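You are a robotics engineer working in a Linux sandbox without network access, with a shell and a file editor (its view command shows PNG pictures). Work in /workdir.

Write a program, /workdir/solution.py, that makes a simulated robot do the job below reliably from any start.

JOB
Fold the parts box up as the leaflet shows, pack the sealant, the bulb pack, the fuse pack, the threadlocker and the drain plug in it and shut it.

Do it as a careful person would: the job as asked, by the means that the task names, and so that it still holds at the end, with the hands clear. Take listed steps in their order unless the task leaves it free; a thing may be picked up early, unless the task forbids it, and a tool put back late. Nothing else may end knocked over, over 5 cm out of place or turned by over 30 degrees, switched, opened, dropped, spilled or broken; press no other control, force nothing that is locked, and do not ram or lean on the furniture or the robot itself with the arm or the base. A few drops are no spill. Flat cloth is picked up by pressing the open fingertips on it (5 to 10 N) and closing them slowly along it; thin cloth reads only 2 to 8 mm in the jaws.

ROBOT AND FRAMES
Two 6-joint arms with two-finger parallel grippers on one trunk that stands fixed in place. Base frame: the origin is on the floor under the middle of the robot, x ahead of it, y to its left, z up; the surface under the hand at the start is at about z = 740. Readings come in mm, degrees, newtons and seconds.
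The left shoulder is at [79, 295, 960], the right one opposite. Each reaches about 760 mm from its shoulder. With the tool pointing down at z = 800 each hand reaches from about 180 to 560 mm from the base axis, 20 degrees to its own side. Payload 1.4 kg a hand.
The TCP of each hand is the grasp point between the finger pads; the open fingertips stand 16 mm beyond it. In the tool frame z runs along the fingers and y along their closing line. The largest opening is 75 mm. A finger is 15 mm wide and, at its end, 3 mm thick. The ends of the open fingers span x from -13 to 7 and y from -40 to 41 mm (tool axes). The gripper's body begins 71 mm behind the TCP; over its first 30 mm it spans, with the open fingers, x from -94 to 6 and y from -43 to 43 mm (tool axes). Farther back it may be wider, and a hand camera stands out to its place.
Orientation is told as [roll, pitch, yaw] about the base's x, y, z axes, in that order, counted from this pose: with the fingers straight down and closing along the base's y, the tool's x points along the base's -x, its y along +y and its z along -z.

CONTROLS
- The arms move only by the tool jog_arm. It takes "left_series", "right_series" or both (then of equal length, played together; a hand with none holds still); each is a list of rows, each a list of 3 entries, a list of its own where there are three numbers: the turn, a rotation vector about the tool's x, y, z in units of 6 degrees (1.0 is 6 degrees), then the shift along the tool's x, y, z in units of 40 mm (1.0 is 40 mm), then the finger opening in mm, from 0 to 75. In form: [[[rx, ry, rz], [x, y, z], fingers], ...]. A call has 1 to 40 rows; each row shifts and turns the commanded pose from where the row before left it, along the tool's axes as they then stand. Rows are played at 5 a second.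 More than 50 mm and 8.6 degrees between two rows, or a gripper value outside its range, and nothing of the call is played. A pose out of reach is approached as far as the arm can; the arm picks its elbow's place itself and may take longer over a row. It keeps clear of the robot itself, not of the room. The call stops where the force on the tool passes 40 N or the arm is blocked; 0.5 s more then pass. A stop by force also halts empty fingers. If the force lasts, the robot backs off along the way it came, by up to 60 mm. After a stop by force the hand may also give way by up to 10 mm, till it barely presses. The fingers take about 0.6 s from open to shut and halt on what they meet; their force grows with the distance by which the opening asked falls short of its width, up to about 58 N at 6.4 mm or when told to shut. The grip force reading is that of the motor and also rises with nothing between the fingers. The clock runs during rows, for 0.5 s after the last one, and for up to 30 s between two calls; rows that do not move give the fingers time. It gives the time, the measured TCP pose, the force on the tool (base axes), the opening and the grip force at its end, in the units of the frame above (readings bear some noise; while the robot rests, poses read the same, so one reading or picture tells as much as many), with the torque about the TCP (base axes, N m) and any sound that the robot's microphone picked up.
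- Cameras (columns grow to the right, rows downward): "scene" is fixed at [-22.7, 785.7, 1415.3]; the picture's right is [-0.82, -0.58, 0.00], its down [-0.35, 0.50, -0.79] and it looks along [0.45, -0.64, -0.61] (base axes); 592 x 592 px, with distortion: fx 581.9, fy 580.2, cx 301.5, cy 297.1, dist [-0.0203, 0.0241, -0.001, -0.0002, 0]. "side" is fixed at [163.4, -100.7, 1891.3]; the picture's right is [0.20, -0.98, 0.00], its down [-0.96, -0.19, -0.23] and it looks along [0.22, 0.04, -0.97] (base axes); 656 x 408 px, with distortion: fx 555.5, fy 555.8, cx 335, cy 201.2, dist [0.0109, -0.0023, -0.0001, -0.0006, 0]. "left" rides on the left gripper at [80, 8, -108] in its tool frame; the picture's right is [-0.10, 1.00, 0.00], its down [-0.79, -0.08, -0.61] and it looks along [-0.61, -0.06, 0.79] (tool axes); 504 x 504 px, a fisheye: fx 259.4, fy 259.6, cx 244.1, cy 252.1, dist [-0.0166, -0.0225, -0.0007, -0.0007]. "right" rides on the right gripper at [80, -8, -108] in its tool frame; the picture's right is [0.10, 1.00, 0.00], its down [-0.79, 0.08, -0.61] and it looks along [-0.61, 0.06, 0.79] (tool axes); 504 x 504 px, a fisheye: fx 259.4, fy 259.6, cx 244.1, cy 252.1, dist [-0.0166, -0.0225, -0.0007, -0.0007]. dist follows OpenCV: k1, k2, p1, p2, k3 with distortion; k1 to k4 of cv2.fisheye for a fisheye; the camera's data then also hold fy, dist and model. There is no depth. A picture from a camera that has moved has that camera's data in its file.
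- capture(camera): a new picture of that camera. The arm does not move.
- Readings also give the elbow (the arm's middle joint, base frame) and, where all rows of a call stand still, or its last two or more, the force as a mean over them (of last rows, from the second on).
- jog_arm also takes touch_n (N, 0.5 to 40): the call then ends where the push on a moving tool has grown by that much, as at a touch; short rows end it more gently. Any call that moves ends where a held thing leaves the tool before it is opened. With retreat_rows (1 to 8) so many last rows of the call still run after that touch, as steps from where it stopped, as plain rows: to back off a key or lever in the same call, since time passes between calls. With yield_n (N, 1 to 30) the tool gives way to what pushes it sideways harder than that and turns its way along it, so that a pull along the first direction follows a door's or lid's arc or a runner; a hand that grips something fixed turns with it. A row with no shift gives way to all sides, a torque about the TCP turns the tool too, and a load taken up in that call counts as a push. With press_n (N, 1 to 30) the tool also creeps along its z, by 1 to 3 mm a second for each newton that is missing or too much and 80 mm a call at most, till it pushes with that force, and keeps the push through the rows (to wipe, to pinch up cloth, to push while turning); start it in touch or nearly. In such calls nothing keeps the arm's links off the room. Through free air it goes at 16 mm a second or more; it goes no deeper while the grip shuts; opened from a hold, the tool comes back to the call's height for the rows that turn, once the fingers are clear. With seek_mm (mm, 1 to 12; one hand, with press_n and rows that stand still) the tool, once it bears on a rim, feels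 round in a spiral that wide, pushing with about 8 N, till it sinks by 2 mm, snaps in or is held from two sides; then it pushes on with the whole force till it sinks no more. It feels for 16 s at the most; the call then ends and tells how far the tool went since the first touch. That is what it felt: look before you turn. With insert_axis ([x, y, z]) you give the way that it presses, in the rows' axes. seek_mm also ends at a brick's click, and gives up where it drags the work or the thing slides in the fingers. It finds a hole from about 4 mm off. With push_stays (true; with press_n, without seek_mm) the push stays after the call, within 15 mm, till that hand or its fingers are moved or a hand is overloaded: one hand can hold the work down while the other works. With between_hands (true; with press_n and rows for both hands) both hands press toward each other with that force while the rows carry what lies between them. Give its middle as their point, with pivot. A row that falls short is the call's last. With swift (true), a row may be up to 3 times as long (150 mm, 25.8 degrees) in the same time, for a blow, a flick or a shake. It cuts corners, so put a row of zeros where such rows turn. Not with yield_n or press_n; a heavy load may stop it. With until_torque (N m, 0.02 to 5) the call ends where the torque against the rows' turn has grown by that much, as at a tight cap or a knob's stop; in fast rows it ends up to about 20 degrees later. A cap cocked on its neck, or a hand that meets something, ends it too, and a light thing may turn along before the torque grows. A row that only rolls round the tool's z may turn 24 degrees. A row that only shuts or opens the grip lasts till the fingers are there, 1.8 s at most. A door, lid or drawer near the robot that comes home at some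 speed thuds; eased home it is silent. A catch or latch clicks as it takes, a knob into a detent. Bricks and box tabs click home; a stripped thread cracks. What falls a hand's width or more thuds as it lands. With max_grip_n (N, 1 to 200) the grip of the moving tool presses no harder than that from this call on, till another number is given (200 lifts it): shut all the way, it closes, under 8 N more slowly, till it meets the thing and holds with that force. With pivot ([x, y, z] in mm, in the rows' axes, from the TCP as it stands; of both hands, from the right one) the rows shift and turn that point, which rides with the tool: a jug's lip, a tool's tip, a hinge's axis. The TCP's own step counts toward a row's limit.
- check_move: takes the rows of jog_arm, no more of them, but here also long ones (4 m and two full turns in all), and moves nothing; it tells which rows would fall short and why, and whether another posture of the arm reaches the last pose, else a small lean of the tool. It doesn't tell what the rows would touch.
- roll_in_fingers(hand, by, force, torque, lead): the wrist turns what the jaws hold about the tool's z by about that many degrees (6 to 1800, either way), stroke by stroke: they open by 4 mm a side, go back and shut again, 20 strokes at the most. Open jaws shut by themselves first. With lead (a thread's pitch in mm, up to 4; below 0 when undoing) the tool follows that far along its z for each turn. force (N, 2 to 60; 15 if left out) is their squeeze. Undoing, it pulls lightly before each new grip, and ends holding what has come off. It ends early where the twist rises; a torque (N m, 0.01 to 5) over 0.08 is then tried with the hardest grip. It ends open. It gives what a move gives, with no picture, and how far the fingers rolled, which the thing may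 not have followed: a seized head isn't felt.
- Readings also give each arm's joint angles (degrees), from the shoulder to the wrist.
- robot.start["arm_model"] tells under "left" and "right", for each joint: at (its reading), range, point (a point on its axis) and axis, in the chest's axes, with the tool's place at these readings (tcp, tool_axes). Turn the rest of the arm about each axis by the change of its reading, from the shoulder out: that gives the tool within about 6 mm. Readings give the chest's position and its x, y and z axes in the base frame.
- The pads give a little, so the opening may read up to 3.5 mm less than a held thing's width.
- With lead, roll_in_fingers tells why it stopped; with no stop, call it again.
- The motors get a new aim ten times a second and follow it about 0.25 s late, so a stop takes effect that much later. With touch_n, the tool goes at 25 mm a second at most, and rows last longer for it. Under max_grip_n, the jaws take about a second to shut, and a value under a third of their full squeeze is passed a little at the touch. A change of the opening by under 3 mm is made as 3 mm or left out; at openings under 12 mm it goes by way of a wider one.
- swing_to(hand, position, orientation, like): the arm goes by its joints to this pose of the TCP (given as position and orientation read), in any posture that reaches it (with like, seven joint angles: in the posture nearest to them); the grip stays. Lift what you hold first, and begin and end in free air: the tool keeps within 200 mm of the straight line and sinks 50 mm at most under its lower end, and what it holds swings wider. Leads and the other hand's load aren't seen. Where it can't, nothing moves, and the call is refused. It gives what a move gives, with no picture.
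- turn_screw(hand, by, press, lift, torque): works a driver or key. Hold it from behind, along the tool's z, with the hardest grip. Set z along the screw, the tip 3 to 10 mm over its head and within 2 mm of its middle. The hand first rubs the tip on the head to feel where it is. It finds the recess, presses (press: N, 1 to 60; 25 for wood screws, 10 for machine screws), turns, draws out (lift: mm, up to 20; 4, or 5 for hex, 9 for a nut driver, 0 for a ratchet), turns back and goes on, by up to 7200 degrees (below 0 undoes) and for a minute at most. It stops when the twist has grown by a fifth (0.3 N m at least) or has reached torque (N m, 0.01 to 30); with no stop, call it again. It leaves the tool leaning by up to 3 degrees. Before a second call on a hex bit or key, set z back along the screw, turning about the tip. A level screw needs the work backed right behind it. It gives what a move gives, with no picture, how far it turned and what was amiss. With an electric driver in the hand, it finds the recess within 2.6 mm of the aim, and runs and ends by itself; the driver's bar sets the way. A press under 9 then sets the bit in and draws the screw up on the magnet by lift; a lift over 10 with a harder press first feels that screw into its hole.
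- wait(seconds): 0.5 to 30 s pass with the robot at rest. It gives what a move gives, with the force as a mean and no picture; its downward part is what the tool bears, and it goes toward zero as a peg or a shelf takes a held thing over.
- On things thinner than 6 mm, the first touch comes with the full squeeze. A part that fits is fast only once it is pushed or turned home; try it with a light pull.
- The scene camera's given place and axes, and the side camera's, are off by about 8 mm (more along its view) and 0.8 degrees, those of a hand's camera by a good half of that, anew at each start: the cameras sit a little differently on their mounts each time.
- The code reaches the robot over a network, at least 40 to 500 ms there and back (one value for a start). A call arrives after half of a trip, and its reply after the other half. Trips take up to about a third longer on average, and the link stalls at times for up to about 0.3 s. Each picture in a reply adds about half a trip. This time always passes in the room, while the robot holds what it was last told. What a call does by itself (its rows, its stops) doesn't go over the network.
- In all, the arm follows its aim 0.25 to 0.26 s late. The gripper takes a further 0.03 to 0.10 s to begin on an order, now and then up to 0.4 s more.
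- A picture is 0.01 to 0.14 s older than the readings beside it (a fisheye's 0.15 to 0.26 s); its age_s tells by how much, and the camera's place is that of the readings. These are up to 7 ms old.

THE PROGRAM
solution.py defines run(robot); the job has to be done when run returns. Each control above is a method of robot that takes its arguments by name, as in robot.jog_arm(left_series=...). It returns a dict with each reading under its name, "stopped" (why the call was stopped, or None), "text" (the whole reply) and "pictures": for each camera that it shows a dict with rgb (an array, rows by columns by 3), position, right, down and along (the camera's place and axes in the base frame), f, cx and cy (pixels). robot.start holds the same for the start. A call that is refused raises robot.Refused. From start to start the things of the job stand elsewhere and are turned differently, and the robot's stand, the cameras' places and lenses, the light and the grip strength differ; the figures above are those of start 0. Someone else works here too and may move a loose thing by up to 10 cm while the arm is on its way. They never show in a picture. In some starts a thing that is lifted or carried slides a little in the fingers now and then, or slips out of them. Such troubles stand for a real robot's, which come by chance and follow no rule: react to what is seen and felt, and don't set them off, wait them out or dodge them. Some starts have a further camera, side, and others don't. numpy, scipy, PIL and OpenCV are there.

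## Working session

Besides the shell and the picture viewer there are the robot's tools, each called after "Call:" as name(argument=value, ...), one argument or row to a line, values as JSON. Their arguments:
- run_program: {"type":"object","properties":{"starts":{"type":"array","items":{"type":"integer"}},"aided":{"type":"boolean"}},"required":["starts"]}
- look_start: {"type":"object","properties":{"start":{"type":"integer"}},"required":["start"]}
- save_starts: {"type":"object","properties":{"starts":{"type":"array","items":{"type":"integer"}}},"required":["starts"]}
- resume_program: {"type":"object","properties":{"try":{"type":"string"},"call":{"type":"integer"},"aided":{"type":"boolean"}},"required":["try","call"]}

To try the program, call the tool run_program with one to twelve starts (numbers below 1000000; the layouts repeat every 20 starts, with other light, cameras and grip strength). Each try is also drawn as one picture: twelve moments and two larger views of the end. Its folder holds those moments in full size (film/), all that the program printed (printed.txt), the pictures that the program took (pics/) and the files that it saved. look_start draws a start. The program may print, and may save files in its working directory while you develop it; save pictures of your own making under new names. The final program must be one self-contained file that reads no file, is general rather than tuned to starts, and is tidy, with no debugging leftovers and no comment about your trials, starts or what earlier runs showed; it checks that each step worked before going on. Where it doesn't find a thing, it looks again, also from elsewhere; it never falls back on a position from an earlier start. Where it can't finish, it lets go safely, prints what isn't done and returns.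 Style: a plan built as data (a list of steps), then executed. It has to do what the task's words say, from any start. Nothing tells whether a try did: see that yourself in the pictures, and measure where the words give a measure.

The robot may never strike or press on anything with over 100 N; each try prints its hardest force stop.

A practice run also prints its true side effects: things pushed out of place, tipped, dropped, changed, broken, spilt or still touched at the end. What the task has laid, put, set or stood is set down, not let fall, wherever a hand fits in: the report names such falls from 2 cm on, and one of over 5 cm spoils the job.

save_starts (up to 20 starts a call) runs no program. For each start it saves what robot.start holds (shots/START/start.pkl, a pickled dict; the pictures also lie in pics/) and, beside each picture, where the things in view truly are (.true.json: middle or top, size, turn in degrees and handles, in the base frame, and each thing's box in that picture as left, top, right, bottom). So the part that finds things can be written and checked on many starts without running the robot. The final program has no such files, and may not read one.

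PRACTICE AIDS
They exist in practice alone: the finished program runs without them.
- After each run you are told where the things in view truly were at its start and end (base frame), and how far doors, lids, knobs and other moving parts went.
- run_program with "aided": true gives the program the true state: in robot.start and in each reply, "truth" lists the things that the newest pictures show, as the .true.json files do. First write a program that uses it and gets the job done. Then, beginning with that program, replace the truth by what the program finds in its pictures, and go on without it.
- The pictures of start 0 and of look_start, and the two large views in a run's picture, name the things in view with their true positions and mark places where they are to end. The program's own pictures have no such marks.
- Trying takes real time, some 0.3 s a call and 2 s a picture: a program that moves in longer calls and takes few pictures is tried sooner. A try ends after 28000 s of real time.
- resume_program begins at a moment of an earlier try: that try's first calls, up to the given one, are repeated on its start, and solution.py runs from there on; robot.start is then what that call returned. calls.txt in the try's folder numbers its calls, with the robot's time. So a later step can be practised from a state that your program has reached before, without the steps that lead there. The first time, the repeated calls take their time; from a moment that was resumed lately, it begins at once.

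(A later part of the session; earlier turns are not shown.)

Call:
run_program(
  starts=[0],
  aided=true,
)

```text
start 0: the program ran to its end; ended at 122 s after 60 calls; force stops 0; side effects: kit box lid is still touched; picture: runs/016_start0/film.png
truly, at the start (base frame, mm): parts box middle [379.0, 64.0, 741.0], turned 3.0 degrees; sealant middle [486.0, -311.0, 751.0], turned 105.0 degrees; parts box inside top [379.0, 66.0, 743.0], turned 3.0 degrees; bulb pack middle [421.0, -202.0, 751.0], turned 12.0 degrees; fuse pack middle [570.0, -217.0, 749.0], turned -45.0 degrees; threadlocker middle [595.0, 478.0, 750.0], turned -70.0 degrees; drain plug middle [497.0, 384.0, 751.0], turned 11.0 degrees; parts box back wall middle [373.0, 172.0, 741.0], turned to -0.0 degrees (shut 90.0, open 0.0); parts box lid middle [367.0, 275.0, 741.0], turned to 0.0 degrees (shut 90.0, open 0.0); parts box left lid wing middle [250.0, 272.0, 741.0], turned to 0.0 degrees (shut 90.0, open 0.0); parts box left back ear middle [245.0, 164.0, 741.0], turned to 0.0 degrees (shut 90.0, open 0.0); parts box lid flap middle [362.0, 373.0, 741.0], turned to 0.0 degrees (shut 90.0, open 0.0); parts box right lid wing middle [484.0, 285.0, 741.0], turned to 0.0 degrees (shut 90.0, open 0.0); parts box right back ear middle [501.0, 179.0, 741.0], turned to 0.0 degrees (shut 90.0, open 0.0); parts box left side middle [251.0, 57.0, 741.0], turned to 0.0 degrees (shut 90.0, open 0.0); parts box right side middle [507.0, 71.0, 741.0], turned to 0.0 degrees (shut 90.0, open 0.0)
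truly, at the end (base frame, mm): parts box middle [379.0, 65.0, 742.0], turned 3.0 degrees; sealant middle [486.0, -311.0, 751.0], turned 105.0 degrees; parts box inside top [379.0, 67.0, 743.0], turned 3.0 degrees; bulb pack middle [421.0, -202.0, 751.0], turned 12.0 degrees; fuse pack middle [570.0, -217.0, 749.0], turned -45.0 degrees; threadlocker middle [595.0, 478.0, 750.0], turned -70.0 degrees; drain plug middle [497.0, 384.0, 751.0], turned 11.0 degrees; parts box back wall middle [373.0, 173.0, 741.0], turned to -0.0 degrees (shut 90.0, open 0.0); parts box lid flap middle [362.0, 374.0, 741.0], turned to -0.0 degrees (shut 90.0, open 0.0); parts box lid middle [368.0, 276.0, 741.0], turned to 0.0 degrees (shut 90.0, open 0.0); parts box left back ear middle [246.0, 166.0, 742.0], turned to -0.0 degrees (shut 90.0, open 0.0); parts box left lid wing middle [250.0, 273.0, 742.0], turned to 0.1 degrees (shut 90.0, open 0.0); parts box right back ear middle [501.0, 179.0, 742.0], turned to -0.0 degrees (shut 90.0, open 0.0); parts box right lid wing middle [485.0, 286.0, 742.0], turned to 0.1 degrees (shut 90.0, open 0.0); parts box left side middle [251.0, 58.0, 741.0], turned to 0.0 degrees (shut 90.0, open 0.0); parts box right side middle [507.0, 72.0, 742.0], turned to -0.0 degrees (shut 90.0, open 0.0)
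truly, parts that move: parts box back wall turns from 90 (shut) to 0 (open) degrees: -0 at the start, -0 to -0 on the way, -0 at the end; parts box lid turns from 90 (shut) to 0 (open) degrees: 0 at the start, 0 to 0 on the way, 0 at the end; parts box left lid wing turns from 90 (shut) to 0 (open) degrees: 0 at the start, 0 to 0.1 on the way, 0.1 at the end; parts box left back ear turns from 90 (shut) to 0 (open) degrees: 0 at the start, 0 to 0 on the way, -0 at the end; parts box lid flap turns from 90 (shut) to 0 (open) degrees: 0 at the start, 0 to 2.6 on the way, -0 at the end; parts box right lid wing turns from 90 (shut) to 0 (open) degrees: 0 at the start, 0 to 0.1 on the way, 0.1 at the end; parts box right back ear turns from 90 (shut) to 0 (open) degrees: 0 at the start, 0 to 0 on the way, -0 at the end; parts box left side turns from 90 (shut) to 0 (open) degrees: 0 at the start, 0 to 0 on the way, 0 at the end
4 r want [-10. 155.   1.] is [-10.9 158.3   6.8] F [2.5 1.6 2.4] w 75.1 
5 r want [-10. 155.   1.] is [-10.4 155.4   3. ] F [ 0.1 -0.2 10.7] w 75.1 
   dq want [ 0.   4.1  2.5  6.4  0.9 -0. ] got [0.  5.1 2.9 6.9 1.5 0. ]
6 r want [-10. 155.   1.] is [-13.6 150.7  -2.9] F [ 0.3 -0.1 22.3] w 75.1 
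   dq want [ 0.   8.3  5.  12.8  1.7 -0. ] got [ 0.   9.2  4.6 13.3  2.4  0. ]
   # 7 {} ([379.0, 65.0, 742.0], 3.0, 0)
10 l want [-10. 312.  -4.] is [ -7.8 335.7  -2. ] F [1.2 8.1 2.3] w 75.1 
   # 11 {} ([379.0, 65.0, 742.0], 3.0, 0)
12 l want [-10. 312.   5.] is [ -8.2 335.8   0.6] F [-0.1  5.4 -2.5] w 75.1 
   # 13 {'FL': 3} ([379.0, 65.0, 742.0], 3.0, 0)
14 l want [-10. 312.  12.] is [-10.9 312.6  11. ] F [-3.6 -0.6 -1.5] w 75.1 
   # 16 {'FL': 1} ([379.0, 65.0, 742.0], 3.0, 0)
17 l want [-10. 305.  15.] is [-11.8 305.1  13.8] F [ 2.5  1.2 -1.5] w 75.1 
   # 19 {'FL': 1} ([379.0, 65.0, 742.0], 3.0, 0)
   # 22 {'FL': 1} ([379.0, 65.0, 742.0], 3.0, 0)
25 l want [-10.  313.1  22.6] is [-13.2 312.9  20.5] F [ 2.9  3.8 -2.6] w 0.0 
   # 26 {} ([379.0, 65.0, 742.0], 3.0, 0)
   # 28 {} ([379.0, 65.0, 742.0], 3.0, 0)
30 l want [-10.  301.7  31.4] is [-12.2 302.   29.5] F [ 3.   3.5 -3.3] w 0.0 
   # 31 {} ([379.0, 65.0, 742.0], 3.0, 0)
   # 33 {} ([379.0, 65.0, 742.0], 3.0, 0)
35 l want [-10.  290.6  34.4] is [-11.2 291.   33.4] F [ 2.7  2.9 -2.1] w 0.0 
   # 36 {} ([379.0, 65.0, 742.0], 3.0, 0)
   # 38 {} ([379.0, 65.0, 742.0], 3.0, 0)
40 l want [-10.  279.1  33.4] is [-11.4 280.   32.1] F [ 2.6  2.9 -1.5] w 0.0 
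   # 41 {} ([379.0, 65.0, 742.0], 3.0, 0)
   # 43 {} ([379.0, 65.0, 742.0], 3.0, 0)
45 l want [-10.  268.7  28.6] is [-11.8 269.4  26.7] F [ 3.8  2.  -0.9] w 0.0 
   # 46 {} ([379.0, 65.0, 742.0], 3.0, 0)
   # 48 {} ([379.0, 65.0, 742.0], 3.0, 0)
50 l want [-10.  260.5  20.5] is [-10.6 261.6  20.4] F [-0.3  1.6  1.7] w 0.0 
   # 51 {} ([379.0, 65.0, 742.0], 3.0, 0)
   # 53 {} ([379.0, 65.0, 742.0], 3.0, 0)
55 l want [-10.  255.6  10.1] is [-10.8 257.2  10.2] F [0.9 1.8 1.8] w 0.0 
   # 56 {} ([379.0, 65.0, 742.0], 3.0, 0)
   # 58 {} ([379.0, 65.0, 742.0], 3.0, 0)
   # 60 {} ([379.0, 65.0, 742.0], 3.0, 0)
```

```bash
cd /workdir/dev; cat >> bot.py <<'E'
def fpath(s,h,W,g=None,step=10,turn=5,n=1):
    """W: list of (pose in box frame, force in box axes); returns commands"""
    A=s.des.get(h,s.true(h));F0=s.F.get(h,np.zeros(3));q0=ik(h,A)[0];sg=s.sg.get(h,np.zeros(6));cm=[];c0=q0+s.dq.get(h,0)
    for T,F in W:
        B=s.B@T;F=s.B[:3,:3]@np.array(F,float);m=max(n,nsteps(A,B,step,turn),int(np.linalg.norm(F-F0)/4))
        for i,U in enumerate(interp(A,B,m)):
            q,mg=ik(h,U)
            if mg<1: raise RuntimeError(f'unreach {h} {q}')
            dq=np.degrees(jacp(h,q,s.at[h]).T@(F0+(F-F0)*(i+1)/m)/KJ)
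            sg=np.clip(sg+(q+dq-c0)/.15,-1,1);c0=q+dq
            cm.append(fk(h,q+dq-CAL0[h][0]+sg*DB))
        A=B;F0=F
    s.des[h]=A;s.F[h]=F0;s.sg[h]=sg;s.dq[h]=dq
    fin=[];A=s.cmd[h]
    for B in cm: fin+=interp(A,B,nsteps(A,B,49,8.4));A=B
    return fin,[s.g[h] if g is None else g]*len(fin)
def fm(s,h,W,g=None,step=10,turn=5,n=1,say=False,**k):
    r=s.play({h:fpath(s,h,W,g,step,turn,n)},quiet=True,**k)
    if say: s.say(h)
def ang(s,cam,*names):
    s.truth={};s.cap(cam)
    d={SHORT[n[10:]]:v['now'] for n,v in s.truth.items() if 'now' in v}
    return [d.get(n) for n in names]
X.fm=fm;X.F={};X.dq={};X.ang=ang
Z3=(0,0,0)
E
cd ..; cat > solution.py <<'E'
import sys; sys.path.insert(0,'/workdir/dev')
from bot import *
def run(robot):
    b=X(robot)
    try:
        L,R='left','right'
        b.mv(L,tool([0,345,120],0,0,0),75,joint=True,say=0)
        h=lambda z:tool([-10,155,z],70,42)
        b.mv(R,h(50),75,joint=True,say=0)
        b.mv(R,h(8),step=15,say=0)
        b.mv(R,h(1),step=3,say=0);b.lean(R,[0,0,-24],say=0)
        b.at[L]=(1,38,16)
        for roll,F,st in [(0,12,3),(10,12,3),(20,12,3),(30,12,3),(40,12,3),(20,6,3),(30,6,3),(40,6,3),(20,12,1),(20,12,12),(-8,12,3),(46,12,3)]:
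            t=lambda y,z:tool([-10,y,z],0,0,-roll,at=b.at[L])
            b.fm(L,[(t(348,25),Z3),(t(346,6),Z3)],step=15)
            b.fm(L,[(t(344,-1),Z3),(t(340,-1),(0,0,-3)),(t(334,-1),(0,-3,-3)),(t(334,-1),(0,-F,-2))],step=3)
            p0=b.tip(L,b.at[L]);f0=b.last['left_contact_force'];a0=b.ang(L,'FL')
            b.fm(L,[(t(333,10),(0,-F,1))],step=st)
            p1=b.tip(L,b.at[L]);f1=b.last['left_contact_force'];a1=b.ang(L,'FL','LID')
            b.fm(L,[(t(333,10),Z3),(t(350,12),Z3),(t(348,25),Z3)])
            a2=b.ang(L,'FL')
            print(roll,F,st,p0[1:],f0,a0,'|',p1[1:],f1,a1,'|',a2,b.truth.get('parts box',{}).get('centre'))
            if a2[0] and a2[0]>1:
                b.fm(L,[(t(348,45),Z3),(t(322,45),Z3),(t(322,3),Z3),(t(322,3),(0,0,-6)),(t(322,25),Z3)]);print('  flat',b.ang(L,'FL'))
    finally: b.save()
E
cd dev; python3 dry.py | grep -i -E "close|error|unre"
```

```text
(no output)
```

Call:
run_program(
  starts=[0],
  aided=true,
)

```text
start 0: the program ran to its end; ended at 126 s after 89 calls; force stops 0; side effects: kit box lid is still touched; picture: runs/017_start0/film.png
truly, at the start (base frame, mm): parts box middle [379.0, 64.0, 741.0], turned 3.0 degrees; sealant middle [486.0, -311.0, 751.0], turned 105.0 degrees; parts box inside top [379.0, 66.0, 743.0], turned 3.0 degrees; bulb pack middle [421.0, -202.0, 751.0], turned 12.0 degrees; fuse pack middle [570.0, -217.0, 749.0], turned -45.0 degrees; threadlocker middle [595.0, 478.0, 750.0], turned -70.0 degrees; drain plug middle [497.0, 384.0, 751.0], turned 11.0 degrees; parts box back wall middle [373.0, 172.0, 741.0], turned to -0.0 degrees (shut 90.0, open 0.0); parts box lid middle [367.0, 275.0, 741.0], turned to 0.0 degrees (shut 90.0, open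 0.0); parts box left lid wing middle [250.0, 272.0, 741.0], turned to 0.0 degrees (shut 90.0, open 0.0); parts box left back ear middle [245.0, 164.0, 741.0], turned to 0.0 degrees (shut 90.0, open 0.0); parts box lid flap middle [362.0, 373.0, 741.0], turned to 0.0 degrees (shut 90.0, open 0.0); parts box right lid wing middle [484.0, 285.0, 741.0], turned to 0.0 degrees (shut 90.0, open 0.0); parts box right back ear middle [501.0, 179.0, 741.0], turned to 0.0 degrees (shut 90.0, open 0.0); parts box left side middle [251.0, 57.0, 741.0], turned to 0.0 degrees (shut 90.0, open 0.0); parts box right side middle [507.0, 71.0, 741.0], turned to 0.0 degrees (shut 90.0, open 0.0)
truly, at the end (base frame, mm): parts box middle [379.0, 65.0, 742.0], turned 3.0 degrees; sealant middle [486.0, -311.0, 751.0], turned 105.0 degrees; parts box inside top [379.0, 67.0, 743.0], turned 3.0 degrees; bulb pack middle [421.0, -202.0, 751.0], turned 12.0 degrees; fuse pack middle [570.0, -217.0, 749.0], turned -45.0 degrees; threadlocker middle [595.0, 478.0, 750.0], turned -70.0 degrees; drain plug middle [497.0, 384.0, 751.0], turned 11.0 degrees; parts box back wall middle [373.0, 173.0, 741.0], turned to -0.0 degrees (shut 90.0, open 0.0); parts box lid flap middle [363.0, 374.0, 742.0], turned to 0.3 degrees (shut 90.0, open 0.0); parts box lid middle [368.0, 276.0, 741.0], turned to 0.0 degrees (shut 90.0, open 0.0); parts box left back ear middle [246.0, 165.0, 742.0], turned to -0.0 degrees (shut 90.0, open 0.0); parts box left lid wing middle [250.0, 273.0, 742.0], turned to 0.1 degrees (shut 90.0, open 0.0); parts box right back ear middle [501.0, 179.0, 742.0], turned to -0.0 degrees (shut 90.0, open 0.0); parts box right lid wing middle [485.0, 285.0, 742.0], turned to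 0.1 degrees (shut 90.0, open 0.0); parts box left side middle [251.0, 58.0, 741.0], turned to 0.0 degrees (shut 90.0, open 0.0); parts box right side middle [507.0, 72.0, 742.0], turned to -0.0 degrees (shut 90.0, open 0.0)
truly, parts that move: parts box back wall turns from 90 (shut) to 0 (open) degrees: -0 at the start, -0 to -0 on the way, -0 at the end; parts box lid turns from 90 (shut) to 0 (open) degrees: 0 at the start, 0 to 0 on the way, 0 at the end; parts box left lid wing turns from 90 (shut) to 0 (open) degrees: 0 at the start, 0 to 0.1 on the way, 0.1 at the end; parts box left back ear turns from 90 (shut) to 0 (open) degrees: 0 at the start, 0 to 0 on the way, -0 at the end; parts box lid flap turns from 90 (shut) to 0 (open) degrees: 0 at the start, 0 to 13.2 on the way, 0.3 at the end; parts box right lid wing turns from 90 (shut) to 0 (open) degrees: 0 at the start, 0 to 0.1 on the way, 0.1 at the end; parts box right back ear turns from 90 (shut) to 0 (open) degrees: 0 at the start, 0 to 0 on the way, -0 at the end; parts box left side turns from 90 (shut) to 0 (open) degrees: 0 at the start, 0 to 0 on the way, 0 at the end
0 12 3 [332.4  -1.3] [-0.6, 13.8, 4.7] [0.2] | [288.4   6. ] [3.5, 0.2, -2.9] [0.8, 0.0] | [0.8] [379.0, 65.0, 742.0]
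10 12 3 [332.8  -2.6] [0.1, 11.9, 4.2] [0.7] | [331.8   8.1] [-2.2, 11.0, -3.5] [13.2, 0.0] | [0.1] [379.0, 65.0, 742.0]
20 12 3 [332.3  -2.1] [-2.2, 12.5, 4.4] [-0.0] | [332.    7.9] [-1.3, 10.7, -4.0] [11.5, 0.0] | [0.0] [379.0, 65.0, 742.0]
30 12 3 [332.7  -1.1] [0.2, 14.1, 3.5] [-0.0] | [281.8  24. ] [2.9, 2.6, -1.9] [0.3, 0.0] | [0.3] [379.0, 65.0, 742.0]
40 12 3 [332.8  -0.8] [0.1, 14.0, 4.6] [0.3] | [331.2   9.5] [-4.0, 11.0, -1.1] [9.7, 0.0] | [-0.0] [379.0, 65.0, 742.0]
20 6 3 [334.3  -1.5] [1.4, 7.7, 0.9] [-0.0] | [308.8  11.8] [0.8, 1.2, -2.4] [0.5, 0.0] | [0.5] [379.0, 65.0, 742.0]
30 6 3 [334.4  -1. ] [2.1, 8.7, 0.6] [0.5] | [310.9  16. ] [1.3, 1.4, -2.1] [0.4, 0.0] | [0.4] [379.0, 65.0, 742.0]
40 6 3 [334.4  -0.8] [2.2, 10.0, 1.4] [0.4] | [306.1  18.3] [2.6, 1.6, -2.0] [0.1, 0.0] | [0.1] [379.0, 65.0, 742.0]
20 12 1 [332.7  -2.2] [-1.4, 11.4, 4.9] [-0.0] | [286.   18.1] [4.0, 0.7, -1.1] [0.1, 0.0] | [0.1] [379.0, 65.0, 742.0]
20 12 12 [332.5  -2. ] [-1.1, 13.1, 6.0] [-0.0] | [331.9   7.8] [-0.9, 11.8, -5.2] [11.5, 0.0] | [0.0] [379.0, 65.0, 742.0]
-8 12 3 [315.7   4.4] [-1.4, 5.8, 9.7] [0.0] | [291.1   2.5] [-1.2, 0.6, -1.7] [0.0, 0.0] | [0.0] [379.0, 65.0, 742.0]
46 12 3 [333.1  -0.4] [-0.5, 13.2, 3.2] [-0.0] | [331.8   7.5] [1.0, 12.6, -1.2] [6.9, 0.0] | [0.3] [379.0, 65.0, 742.0]
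```

```bash
cd /workdir; cat > solution.py <<'E'
import sys; sys.path.insert(0,'/workdir/dev')
from bot import *
def run(robot):
    b=X(robot)
    try:
        L,R='left','right'
        b.mv(L,tool([0,345,120],0,0,0),75,joint=True,say=0)
        h=lambda z:tool([-10,140,z],70,42)
        b.mv(R,h(50),75,joint=True,say=0)
        b.mv(R,h(8),step=15,say=0)
        b.mv(R,h(1),step=3,say=0);b.lean(R,[0,0,-24],say=0)
        b.at[L]=(1,38,16)
        H=288.5
        def arc(a,r,roll,F=0,n=0):
            a=np.radians(a);c,s=np.cos(a),np.sin(a)
            return tool([-10,H+r*c+n*s,0.5+r*s-n*c],0,0,-roll,at=b.at[L]),(0,-F*c,-F*s)
        a2=0
        for roll,F,top in [(12,14,25),(12,14,40),(12,14,55),(12,14,55),(15,14,55),(15,14,55)]:
            t=lambda y,z:tool([-10,y,z],0,0,-roll,at=b.at[L])
            b.fm(L,[(t(348,25),Z3),(t(346,6),Z3)],step=15)
            b.fm(L,[(t(344,-1),Z3),(t(340,-1),(0,0,-3)),(t(334,-1),(0,-3,-4)),(t(334,-1),(0,-F,-4))],step=3)
            b.fm(L,[arc(a,45,roll,F) for a in np.arange(10,top+1,7.5)],step=12)
            p1=b.tip(L,b.at[L]);f1=b.last['left_contact_force'];a1=b.ang(L,'FL','LID')
            b.fm(L,[arc(top,45,roll),(t(345,45),Z3),(t(355,45),Z3)])
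            a2=b.ang(L,'FL')[0]
            print(roll,F,top,'|',p1[1:],f1,a1,'|',a2,b.truth.get('parts box',{}).get('centre'))
            if a2>12: break
        if a2>8:
            b.at[L]=(1,0,16)
            b.fm(L,[(tool([-10,360,45],0,0,-35),Z3)],0,step=20)
            for top in (45,60,75,90,105,120,140,160,175):
                b.fm(L,[arc(0,60,35,0,-3),arc(0,36,35,0,-3)],step=15)
                b.fm(L,[arc(a,34,35,0,4) for a in range(15,top+1,5)],step=10)
                p1=b.tip(L,b.at[L]);f1=b.last['left_contact_force'];a1=b.ang(L,'FL','LID')
                b.fm(L,[arc(a,34,35,0,4) for a in range(top,60,-10)]+[arc(30,70,35)],step=10)
                print(top,p1[1:],f1,a1,'->',b.ang(L,'FL'),b.last['left_contact_force'])
            b.wait(20);print(b.ang(L,'FL'))
    finally: b.save()
E
cd dev; sed -i 's/X.look=lambda s,\*a:None/X.look=lambda s,*a:None;X.ang=lambda s,c,*n:[20]*len(n)/' dry.py; python3 dry.py | grep -i -E "close|error|unre"
```

```text
(no output)
```

Call:
run_program(
  starts=[0],
  aided=true,
)

```text
start 0: the program ran to its end; ended at 71 s after 41 calls; force stops 0; side effects: kit box back is still touched; kit box lid is still touched; picture: runs/018_start0/film.png
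truly, at the start (base frame, mm): parts box middle [379.0, 64.0, 741.0], turned 3.0 degrees; sealant middle [486.0, -311.0, 751.0], turned 105.0 degrees; parts box inside top [379.0, 66.0, 743.0], turned 3.0 degrees; bulb pack middle [421.0, -202.0, 751.0], turned 12.0 degrees; fuse pack middle [570.0, -217.0, 749.0], turned -45.0 degrees; threadlocker middle [595.0, 478.0, 750.0], turned -70.0 degrees; drain plug middle [497.0, 384.0, 751.0], turned 11.0 degrees; parts box back wall middle [373.0, 172.0, 741.0], turned to -0.0 degrees (shut 90.0, open 0.0); parts box lid middle [367.0, 275.0, 741.0], turned to 0.0 degrees (shut 90.0, open 0.0); parts box left lid wing middle [250.0, 272.0, 741.0], turned to 0.0 degrees (shut 90.0, open 0.0); parts box left back ear middle [245.0, 164.0, 741.0], turned to 0.0 degrees (shut 90.0, open 0.0); parts box lid flap middle [362.0, 373.0, 741.0], turned to 0.0 degrees (shut 90.0, open 0.0); parts box right lid wing middle [484.0, 285.0, 741.0], turned to 0.0 degrees (shut 90.0, open 0.0); parts box right back ear middle [501.0, 179.0, 741.0], turned to 0.0 degrees (shut 90.0, open 0.0); parts box left side middle [251.0, 57.0, 741.0], turned to 0.0 degrees (shut 90.0, open 0.0); parts box right side middle [507.0, 71.0, 741.0], turned to 0.0 degrees (shut 90.0, open 0.0)
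truly, at the end (base frame, mm): parts box middle [378.0, 64.0, 741.0], turned 2.0 degrees; sealant middle [486.0, -311.0, 751.0], turned 105.0 degrees; parts box inside top [378.0, 65.0, 743.0], turned 2.0 degrees; bulb pack middle [421.0, -202.0, 751.0], turned 12.0 degrees; fuse pack middle [570.0, -217.0, 749.0], turned -45.0 degrees; threadlocker middle [595.0, 478.0, 750.0], turned -70.0 degrees; drain plug middle [497.0, 384.0, 751.0], turned 11.0 degrees; parts box back wall middle [373.0, 172.0, 741.0], turned to -0.0 degrees (shut 90.0, open 0.0); parts box lid flap middle [365.0, 373.0, 742.0], turned to -0.0 degrees (shut 90.0, open 0.0); parts box lid middle [369.0, 275.0, 741.0], turned to 0.0 degrees (shut 90.0, open 0.0); parts box left back ear middle [246.0, 166.0, 742.0], turned to 0.0 degrees (shut 90.0, open 0.0); parts box left lid wing middle [252.0, 273.0, 742.0], turned to 0.1 degrees (shut 90.0, open 0.0); parts box right back ear middle [501.0, 177.0, 742.0], turned to 0.0 degrees (shut 90.0, open 0.0); parts box right lid wing middle [486.0, 283.0, 742.0], turned to 0.1 degrees (shut 90.0, open 0.0); parts box left side middle [250.0, 58.0, 742.0], turned to 0.0 degrees (shut 90.0, open 0.0); parts box right side middle [506.0, 69.0, 742.0], turned to 0.0 degrees (shut 90.0, open 0.0)
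truly, parts that move: parts box back wall turns from 90 (shut) to 0 (open) degrees: -0 at the start, -0.1 to -0 on the way, -0 at the end; parts box lid turns from 90 (shut) to 0 (open) degrees: 0 at the start, 0 to 3.8 on the way, 0 at the end; parts box left lid wing turns from 90 (shut) to 0 (open) degrees: 0 at the start, 0 to 0.1 on the way, 0.1 at the end; parts box left back ear turns from 90 (shut) to 0 (open) degrees: 0 at the start, 0 to 0 on the way, 0 at the end; parts box lid flap turns from 90 (shut) to 0 (open) degrees: 0 at the start, 0 to 11.6 on the way, -0 at the end; parts box right lid wing turns from 90 (shut) to 0 (open) degrees: 0 at the start, 0 to 0.1 on the way, 0.1 at the end; parts box right back ear turns from 90 (shut) to 0 (open) degrees: 0 at the start, 0 to 0 on the way, 0 at the end; parts box left side turns from 90 (shut) to 0 (open) degrees: 0 at the start, 0 to 0 on the way, 0 at the end
12 14 25 | [331.6   8.7] [1.2, 12.4, -4.2] [9.8, 1.0] | -0.0 [379.0, 65.0, 741.0]
12 14 40 | [330.8  16. ] [2.7, 12.0, -1.5] [11.6, 2.7] | 0.0 [379.0, 65.0, 741.0]
12 14 55 | [330.5  18.5] [2.1, 11.1, -1.5] [11.3, 3.4] | -0.0 [379.0, 64.0, 741.0]
12 14 55 | [330.4  19.8] [2.1, 12.2, -2.2] [11.3, 3.8] | 0.0 [378.0, 64.0, 741.0]
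15 14 55 | [330.6  18. ] [3.6, 13.3, -3.0] [11.1, 3.3] | 0.0 [378.0, 64.0, 741.0]
15 14 55 | [330.3  17.4] [2.0, 12.4, -1.4] [10.7, 3.2] | -0.0 [378.0, 64.0, 741.0]
```

```bash
cd /workdir; sed -i 's/tool(\[-10,140,z\],70,42)/tool([-10,185,z],70,45)/; s/at=b.at\[L\]),(0,-F\*c,-F\*s)/at=b.at[L]),(0,-F*c,1.5*(F>0)-F*s*.3)/; s/\[(12,14,25),(12,14,40),(12,14,55),(12,14,55),(15,14,55),(15,14,55)\]/[(15,13,25),(15,13,40),(15,13,55),(15,13,55),(20,13,55),(20,13,65)]/' solution.py; cd dev;  python3 dry.py | grep -i -E "close|error|unre" | sort | uniq -c
```

```text
(no output)
```

Call:
run_program(
  starts=[0],
  aided=true,
)

```text
start 0: the program ran to its end; ended at 70 s after 41 calls; force stops 0; side effects: kit box lid is still touched; picture: runs/019_start0/film.png
truly, at the start (base frame, mm): parts box middle [379.0, 64.0, 741.0], turned 3.0 degrees; sealant middle [486.0, -311.0, 751.0], turned 105.0 degrees; parts box inside top [379.0, 66.0, 743.0], turned 3.0 degrees; bulb pack middle [421.0, -202.0, 751.0], turned 12.0 degrees; fuse pack middle [570.0, -217.0, 749.0], turned -45.0 degrees; threadlocker middle [595.0, 478.0, 750.0], turned -70.0 degrees; drain plug middle [497.0, 384.0, 751.0], turned 11.0 degrees; parts box back wall middle [373.0, 172.0, 741.0], turned to -0.0 degrees (shut 90.0, open 0.0); parts box lid middle [367.0, 275.0, 741.0], turned to 0.0 degrees (shut 90.0, open 0.0); parts box left lid wing middle [250.0, 272.0, 741.0], turned to 0.0 degrees (shut 90.0, open 0.0); parts box left back ear middle [245.0, 164.0, 741.0], turned to 0.0 degrees (shut 90.0, open 0.0); parts box lid flap middle [362.0, 373.0, 741.0], turned to 0.0 degrees (shut 90.0, open 0.0); parts box right lid wing middle [484.0, 285.0, 741.0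], turned to 0.0 degrees (shut 90.0, open 0.0); parts box right back ear middle [501.0, 179.0, 741.0], turned to 0.0 degrees (shut 90.0, open 0.0); parts box left side middle [251.0, 57.0, 741.0], turned to 0.0 degrees (shut 90.0, open 0.0); parts box right side middle [507.0, 71.0, 741.0], turned to 0.0 degrees (shut 90.0, open 0.0)
truly, at the end (base frame, mm): parts box middle [379.0, 48.0, 742.0], turned 3.0 degrees; sealant middle [486.0, -311.0, 751.0], turned 105.0 degrees; parts box inside top [379.0, 49.0, 743.0], turned 3.0 degrees; bulb pack middle [421.0, -202.0, 751.0], turned 12.0 degrees; fuse pack middle [570.0, -217.0, 749.0], turned -45.0 degrees; threadlocker middle [595.0, 478.0, 750.0], turned -70.0 degrees; drain plug middle [497.0, 384.0, 751.0], turned 11.0 degrees; parts box lid middle [368.0, 259.0, 741.0], turned to 0.0 degrees (shut 90.0, open 0.0); parts box lid flap middle [363.0, 357.0, 742.0], turned to 0.1 degrees (shut 90.0, open 0.0); parts box back wall middle [373.0, 156.0, 742.0], turned to -0.0 degrees (shut 90.0, open 0.0); parts box left lid wing middle [250.0, 256.0, 742.0], turned to 0.1 degrees (shut 90.0, open 0.0); parts box right lid wing middle [485.0, 268.0, 742.0], turned to 0.1 degrees (shut 90.0, open 0.0); parts box left back ear middle [245.0, 148.0, 742.0], turned to 0.0 degrees (shut 90.0, open 0.0); parts box right back ear middle [501.0, 162.0, 742.0], turned to 0.0 degrees (shut 90.0, open 0.0); parts box left side middle [251.0, 41.0, 742.0], turned to 0.0 degrees (shut 90.0, open 0.0); parts box right side middle [507.0, 54.0, 742.0], turned to 0.0 degrees (shut 90.0, open 0.0)
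truly, parts that move: parts box back wall turns from 90 (shut) to 0 (open) degrees: -0 at the start, -0.1 to -0 on the way, -0 at the end; parts box lid turns from 90 (shut) to 0 (open) degrees: 0 at the start, 0 to 0 on the way, 0 at the end; parts box left lid wing turns from 90 (shut) to 0 (open) degrees: 0 at the start, 0 to 0.1 on the way, 0.1 at the end; parts box left back ear turns from 90 (shut) to 0 (open) degrees: 0 at the start, 0 to 0 on the way, 0 at the end; parts box lid flap turns from 90 (shut) to 0 (open) degrees: 0 at the start, 0 to 0.7 on the way, 0.1 at the end; parts box right lid wing turns from 90 (shut) to 0 (open) degrees: 0 at the start, 0 to 0.1 on the way, 0.1 at the end; parts box right back ear turns from 90 (shut) to 0 (open) degrees: 0 at the start, 0 to 0 on the way, 0 at the end; parts box left side turns from 90 (shut) to 0 (open) degrees: 0 at the start, 0 to 0 on the way, 0 at the end
15 13 25 | [282.1  21.8] [0.3, -0.6, 0.0] [0.7, 0.0] | 0.7 [379.0, 60.0, 742.0]
15 13 40 | [284.1  32.2] [3.2, 2.0, -0.9] [0.0, 0.0] | 0.0 [379.0, 56.0, 742.0]
15 13 55 | [283.   37.5] [3.3, 0.7, -1.7] [0.3, 0.0] | 0.3 [379.0, 52.0, 742.0]
15 13 55 | [283.5  37.4] [1.7, 1.0, -0.5] [0.0, 0.0] | 0.0 [379.0, 51.0, 742.0]
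20 13 55 | [282.7  36.9] [2.7, 1.4, -2.2] [0.0, 0.0] | 0.0 [379.0, 49.0, 742.0]
20 13 65 | [283.3  37.5] [3.9, 1.4, -2.9] [0.1, 0.0] | 0.1 [379.0, 48.0, 742.0]
```

```bash
cd /workdir; cat > solution.py <<'E'
import sys; sys.path.insert(0,'/workdir/dev')
from bot import *
def run(robot):
    b=X(robot)
    try:
        L,R='left','right'
        b.mv(L,tool([0,310,120],0,0,0),58,joint=True,say=0)
        H=288.5
        def arc(a,r,roll,F=0,n=0):
            a=np.radians(a);c,s=np.cos(a),np.sin(a)
            return tool([-10,H+r*c+n*s,0.5+r*s-n*c],0,0,-roll,at=b.at[L]),Z3
        a2=0
        for grip,F,top in [(10,22,20),(15,22,30),(15,22,40),(20,25,50),(20,25,50),(25,30,55)]:
            b.at[L]=(1,-29,16)
            t=lambda y,z,r:tool([-10,y,z],0,0,r,at=b.at[L])
            b.fm(L,[(t(281,25,-5),Z3),(t(281,8,-5),Z3)],58,step=15)
            b.fm(L,[(t(281,2,-5),Z3),(t(281,2,-5),(0,0,-F))],step=3,say=1)
            b.at[L]=(1,-26,16)
            b.fm(L,[(t(281,2,-5),(0,0,-F))],0,n=6,max_grip_n=grip,say=1);b.ang(L,'FL')
            b.fm(L,[(t(281,2,a),(0,0,-F)) for a in np.arange(0,top+1,5)],step=12,turn=6,say=1)
            a1=b.ang(L,'FL','LID');b.cap('scene');ff=b.last['left_finger_force']
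            b.fm(L,[(t(281,2,top),(0,0,-F))],66,n=3)
            b.fm(L,[(t(281,2,top),Z3),(t(281,60,top),Z3)],step=15)
            a2=b.ang(L,'FL')[0]
            print('==',grip,F,top,ff,a1,'|',a2,b.truth.get('parts box',{}).get('centre'))
            if a2>12: break
        if a2>8:
            b.at[L]=(1,0,16)
            b.fm(L,[(tool([-10,360,65],0,0,-35),Z3)],0,step=20)
            h=lambda z:tool([-10,175,z],70,42)
            b.mv(R,h(50),75,joint=True,say=0)
            b.mv(R,h(8),step=15,say=0)
            b.mv(R,h(1),step=3,say=0);b.lean(R,[0,0,-24],say=0)
            for top in (45,60,75,90,105,120,140,160,175):
                b.fm(L,[arc(0,60,35,0,-3),arc(0,36,35,0,-3)],step=15)
                b.fm(L,[arc(a,34,35,0,4) for a in range(15,top+1,5)],step=10)
                p1=b.tip(L,b.at[L]);f1=b.last['left_contact_force'];a1=b.ang(L,'FL','LID')
                b.fm(L,[arc(a,34,35,0,4) for a in range(top,60,-10)]+[arc(30,70,35)],step=10)
                print(top,p1[1:],f1,a1,'->',b.ang(L,'FL'),b.last['left_contact_force'])
            b.wait(20);print(b.ang(L,'FL'))
    finally: b.save()
E
cd dev; sed -i "s/h+'_grip_width':s.g\[h\]/h+'_grip_width':s.g[h],h+'_finger_force':0/" dry.py; python3 dry.py | grep -i -E "close|error|unre"
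```

```text
(no output)
```

Call:
run_program(
  starts=[0],
  aided=true,
)

```text
start 0: the program ran to its end; ended at 173 s after 83 calls; force stops 0; side effects: kit box lid is still touched; picture: runs/020_start0/film.png
truly, at the start (base frame, mm): parts box middle [379.0, 64.0, 741.0], turned 3.0 degrees; sealant middle [486.0, -311.0, 751.0], turned 105.0 degrees; parts box inside top [379.0, 66.0, 743.0], turned 3.0 degrees; bulb pack middle [421.0, -202.0, 751.0], turned 12.0 degrees; fuse pack middle [570.0, -217.0, 749.0], turned -45.0 degrees; threadlocker middle [595.0, 478.0, 750.0], turned -70.0 degrees; drain plug middle [497.0, 384.0, 751.0], turned 11.0 degrees; parts box back wall middle [373.0, 172.0, 741.0], turned to -0.0 degrees (shut 90.0, open 0.0); parts box lid middle [367.0, 275.0, 741.0], turned to 0.0 degrees (shut 90.0, open 0.0); parts box left lid wing middle [250.0, 272.0, 741.0], turned to 0.0 degrees (shut 90.0, open 0.0); parts box left back ear middle [245.0, 164.0, 741.0], turned to 0.0 degrees (shut 90.0, open 0.0); parts box lid flap middle [362.0, 373.0, 741.0], turned to 0.0 degrees (shut 90.0, open 0.0); parts box right lid wing middle [484.0, 285.0, 741.0], turned to 0.0 degrees (shut 90.0, open 0.0); parts box right back ear middle [501.0, 179.0, 741.0], turned to 0.0 degrees (shut 90.0, open 0.0); parts box left side middle [251.0, 57.0, 741.0], turned to 0.0 degrees (shut 90.0, open 0.0); parts box right side middle [507.0, 71.0, 741.0], turned to 0.0 degrees (shut 90.0, open 0.0)
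truly, at the end (base frame, mm): parts box middle [380.0, 62.0, 742.0], turned 3.0 degrees; sealant middle [486.0, -311.0, 751.0], turned 105.0 degrees; parts box inside top [380.0, 64.0, 743.0], turned 3.0 degrees; bulb pack middle [421.0, -202.0, 751.0], turned 12.0 degrees; fuse pack middle [570.0, -217.0, 749.0], turned -45.0 degrees; threadlocker middle [595.0, 478.0, 750.0], turned -70.0 degrees; drain plug middle [497.0, 384.0, 751.0], turned 11.0 degrees; parts box lid middle [369.0, 273.0, 741.0], turned to 0.0 degrees (shut 90.0, open 0.0); parts box back wall middle [374.0, 170.0, 741.0], turned to -0.0 degrees (shut 90.0, open 0.0); parts box lid flap middle [365.0, 349.0, 764.0], turned to 90.3 degrees (shut 90.0, open 0.0); parts box left lid wing middle [251.0, 270.0, 742.0], turned to 0.1 degrees (shut 90.0, open 0.0); parts box left back ear middle [246.0, 163.0, 742.0], turned to -0.0 degrees (shut 90.0, open 0.0); parts box right lid wing middle [486.0, 282.0, 742.0], turned to 0.1 degrees (shut 90.0, open 0.0); parts box right back ear middle [502.0, 176.0, 742.0], turned to -0.0 degrees (shut 90.0, open 0.0); parts box left side middle [252.0, 55.0, 742.0], turned to 0.0 degrees (shut 90.0, open 0.0); parts box right side middle [508.0, 69.0, 742.0], turned to 0.0 degrees (shut 90.0, open 0.0)
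truly, parts that move: parts box back wall turns from 90 (shut) to 0 (open) degrees: -0 at the start, -0 to 0.1 on the way, -0 at the end; parts box lid turns from 90 (shut) to 0 (open) degrees: 0 at the start, -0.6 to 0 on the way, 0 at the end; parts box left lid wing turns from 90 (shut) to 0 (open) degrees: 0 at the start, 0 to 0.1 on the way, 0.1 at the end; parts box left back ear turns from 90 (shut) to 0 (open) degrees: 0 at the start, 0 to 0 on the way, -0 at the end; parts box lid flap turns from 90 (shut) to 0 (open) degrees: 0 at the start, 0 to 167.4 on the way, 90.3 at the end; parts box right lid wing turns from 90 (shut) to 0 (open) degrees: 0 at the start, 0 to 0.1 on the way, 0.1 at the end; parts box right back ear turns from 90 (shut) to 0 (open) degrees: 0 at the start, 0 to 0 on the way, -0 at the end; parts box left side turns from 90 (shut) to 0 (open) degrees: 0 at the start, 0 to 0 on the way, 0 at the end
3 l want [-10. 281.   2.] is [-12.1 282.5  -0.7] F [ 0.7 -5.1 23.3] w 57.5 
4 l want [-10. 281.   2.] is [-11.9 288.1  -2. ] F [ 0.9  0.3 21. ] w 47.0 
6 l want [-10. 281.   2.] is [-11.  277.1  -6.4] F [-2.5  0.6 17.5] w 20.8 
== 10 22 20 0.1 [5.6, -0.0] | 4.9 [379.0, 55.0, 742.0]
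13 l want [-10. 281.   2.] is [-12.7 282.6  -1.1] F [-1.8 -4.7 25. ] w 58.9 
14 l want [-10. 281.   2.] is [-12.2 285.8  -1.9] F [ 1.1  1.6 21. ] w 41.6 
16 l want [-10. 281.   2.] is [-11.5 281.2  -3.1] F [-3.2  1.8 19.3] w 41.6 
== 15 22 30 11.3 [32.8, -0.0] | 11.5 [379.0, 59.0, 742.0]
23 l want [-10. 281.   2.] is [-11.9 282.2  -1.4] F [ 1.5 -4.3 23.8] w 57.0 
24 l want [-10. 281.   2.] is [-11.4 285.7  -2.2] F [ 1.8  0.7 20.3] w 42.9 
26 l want [-10. 281.   2.] is [-10.3 281.5  -4. ] F [-3.7  3.7 19.6] w 40.8 
== 15 22 40 9.0 [55.3, -0.0] | 25.1 [379.0, 60.0, 742.0]
45 [317.7  14.5] [0.0, 3.3, -2.0] [43.8, 0.0] -> [25.7] [-2.8, -4.0, 1.0]
60 [312.4  18. ] [2.2, 4.6, -3.7] [52.2, 0.0] -> [26.1] [-3.6, -3.1, 1.2]
75 [308.3  21.5] [0.4, 5.3, -3.8] [58.6, 0.0] -> [29.2] [-4.0, -5.2, 2.1]
90 [301.8  23.2] [1.0, 6.3, -2.7] [67.4, 0.0] -> [34.1] [-4.4, -4.3, 1.5]
105 [296.1  26.2] [1.0, 7.0, -0.3] [79.3, 0.0] -> [39.8] [-2.7, -3.7, 0.4]
120 [285.4  26.6] [2.9, 7.1, -1.0] [100.8, 0.0] -> [51.5] [-3.3, -3.8, 0.6]
140 [274.   21.3] [-2.5, 3.8, 1.9] [124.3, 0.0] -> [64.9] [-2.5, -3.7, 0.5]
160 [264.9  13.2] [0.4, 4.4, 4.6] [148.6, 0.0] -> [78.4] [-5.5, -4.1, 2.1]
175 [258.6   6.5] [-0.4, 3.3, 4.8] [167.4, 0.0] -> [90.3] [-0.6, -1.8, 0.4]
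[90.3]
```

```bash
cd /workdir/dev; cat > lay.py <<'E'
import json,glob,numpy as np,cv2,pickle
from kin import *
ims=[]
for i in range(20):
    th={}
    for f in glob.glob(f'../shots/{i}/pics/*.true.json'):
        d=json.load(open(f));d=d if isinstance(d,list) else d.get('things',d)
        for t in d: th[t['name']]=t
    if i==0: print([k for k in th if not k.startswith('parts box ')]);print(th['sealant'])
    st=pickle.load(open(f'../shots/{i}/start.pkl','rb'))
    c=st['pictures'].get('side') or st['pictures']['scene']
    xs,ys=np.meshgrid(np.arange(850,0,-4.),np.arange(700,-700,-4.),indexing='ij')
    uv=project(c,app(inv(camT(c)),np.stack([xs,ys,xs*0+740],-1))).astype(np.float32)
    m=cv2.remap(c['rgb'][:,:,::-1],uv[...,0],uv[...,1],cv2.INTER_LINEAR).copy()
    for x in (150,365,520): cv2.line(m,(0,(850-x)//4),(349,(850-x)//4),(0,0,255),1)
    cv2.line(m,(175,0),(175,212),(0,0,255),1)
    cv2.putText(m,f"{i} {'side' if 'side' in st['pictures'] else 'scene'}",(5,16),0,.55,(255,0,0),2);ims.append(m)
    b=th.get('parts box');print(i,b and (b['centre'][:2],b['yaw']),[(k[:5],*map(int,th[k]['centre'][:2])) for k in ('sealant','bulb pack','fuse pack','threadlocker','drain plug') if k in th])
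cv2.imwrite('../v/m.png',np.vstack([np.hstack(ims[i:i+4]) for i in range(0,20,4)]))
E
python3 lay.py
```

```text
['parts box', 'sealant', 'bulb pack', 'fuse pack', 'threadlocker', 'drain plug']
{'name': 'sealant', 'centre': [486.0, -311.0, 751.0], 'size': [105.0, 30.0, 22.0], 'yaw': 105.0, 'tilt': 0, 'foot_top_z': [740.0, 762.0], 'box': [24, 259, 53, 288]}
0 ([379.0, 64.0], 3.0) [('seala', 486, -311), ('bulb ', 421, -202), ('fuse ', 570, -217), ('threa', 595, 478), ('drain', 497, 384)]
1 ([320.0, -111.0], 9.0) [('seala', 536, -402), ('bulb ', 217, -377), ('fuse ', 498, -258), ('threa', 394, 454), ('drain', 405, 257)]
2 ([470.0, -123.0], 19.0) [('seala', 541, -396), ('bulb ', 395, -419), ('fuse ', 648, -480), ('threa', 433, 400), ('drain', 523, 240)]
3 ([343.0, -167.0], 3.0) [('seala', 563, -510), ('bulb ', 400, -453), ('fuse ', 684, -387), ('threa', 479, 202), ('drain', 560, 269)]
4 ([482.0, 3.0], -2.0) [('seala', 426, -310), ('bulb ', 319, -212), ('fuse ', 498, -396), ('threa', 237, 324), ('drain', 349, 532)]
5 ([446.0, 86.0], 23.0) [('seala', 748, -242), ('bulb ', 456, -261), ('fuse ', 652, -153), ('threa', 724, 477), ('drain', 539, 408)]
6 ([413.0, 35.0], 34.0) [('seala', 361, -272), ('bulb ', 533, -184), ('fuse ', 615, -315), ('threa', 375, 461), ('drain', 454, 446)]
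7 ([304.0, 31.0], 30.0) [('seala', 280, -279), ('bulb ', 453, -206), ('fuse ', 643, -234), ('threa', 225, 573), ('drain', 395, 497)]
8 ([298.0, -172.0], 1.0) [('seala', 592, -437), ('bulb ', 399, -439), ('fuse ', 224, -457), ('threa', 265, 352), ('drain', 384, 218)]
9 ([296.0, -104.0], -15.0) [('seala', 316, -409), ('bulb ', 434, -324), ('fuse ', 449, -467), ('threa', 215, 317), ('drain', 527, 417)]
10 ([468.0, -142.0], 26.0) [('seala', 396, -414), ('bulb ', 552, -448), ('fuse ', 702, -467), ('threa', 547, 233), ('drain', 670, 329)]
11 ([433.0, 45.0], 29.0) [('seala', 704, -301), ('bulb ', 315, -259), ('fuse ', 591, -386), ('threa', 343, 450), ('drain', 463, 432)]
12 ([288.0, -94.0], -5.0) [('seala', 474, -387), ('bulb ', 358, -357), ('fuse ', 344, -517), ('threa', 337, 346), ('drain', 467, 276)]
13 ([391.0, -147.0], 14.0) [('seala', 238, -336), ('bulb ', 632, -450), ('fuse ', 368, -441), ('threa', 576, 255), ('drain', 437, 315)]
14 ([334.0, 32.0], -17.0) [('seala', 492, -147), ('bulb ', 297, -254), ('fuse ', 416, -240), ('threa', 281, 497), ('drain', 494, 399)]
15 ([373.0, -148.0], -14.0) [('seala', 467, -458), ('bulb ', 693, -339), ('fuse ', 293, -442), ('threa', 496, 308), ('drain', 257, 165)]
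16 ([384.0, 9.0], -9.0) [('seala', 285, -258), ('bulb ', 405, -269), ('fuse ', 425, -374), ('threa', 415, 492), ('drain', 496, 460)]
17 ([295.0, -48.0], -8.0) [('seala', 353, -336), ('bulb ', 533, -303), ('fuse ', 357, -486), ('threa', 535, 301), ('drain', 369, 314)]
18 ([433.0, 39.0], -176.0) [('seala', 579, -342), ('bulb ', 504, -471), ('fuse ', 667, -386), ('threa', 654, 346), ('drain', 594, 447)]
19 ([420.0, -193.0], 5.0) [('seala', 403, -548), ('bulb ', 416, -442), ('fuse ', 526, -461), ('threa', 373, 213), ('drain', 683, 219)]
```

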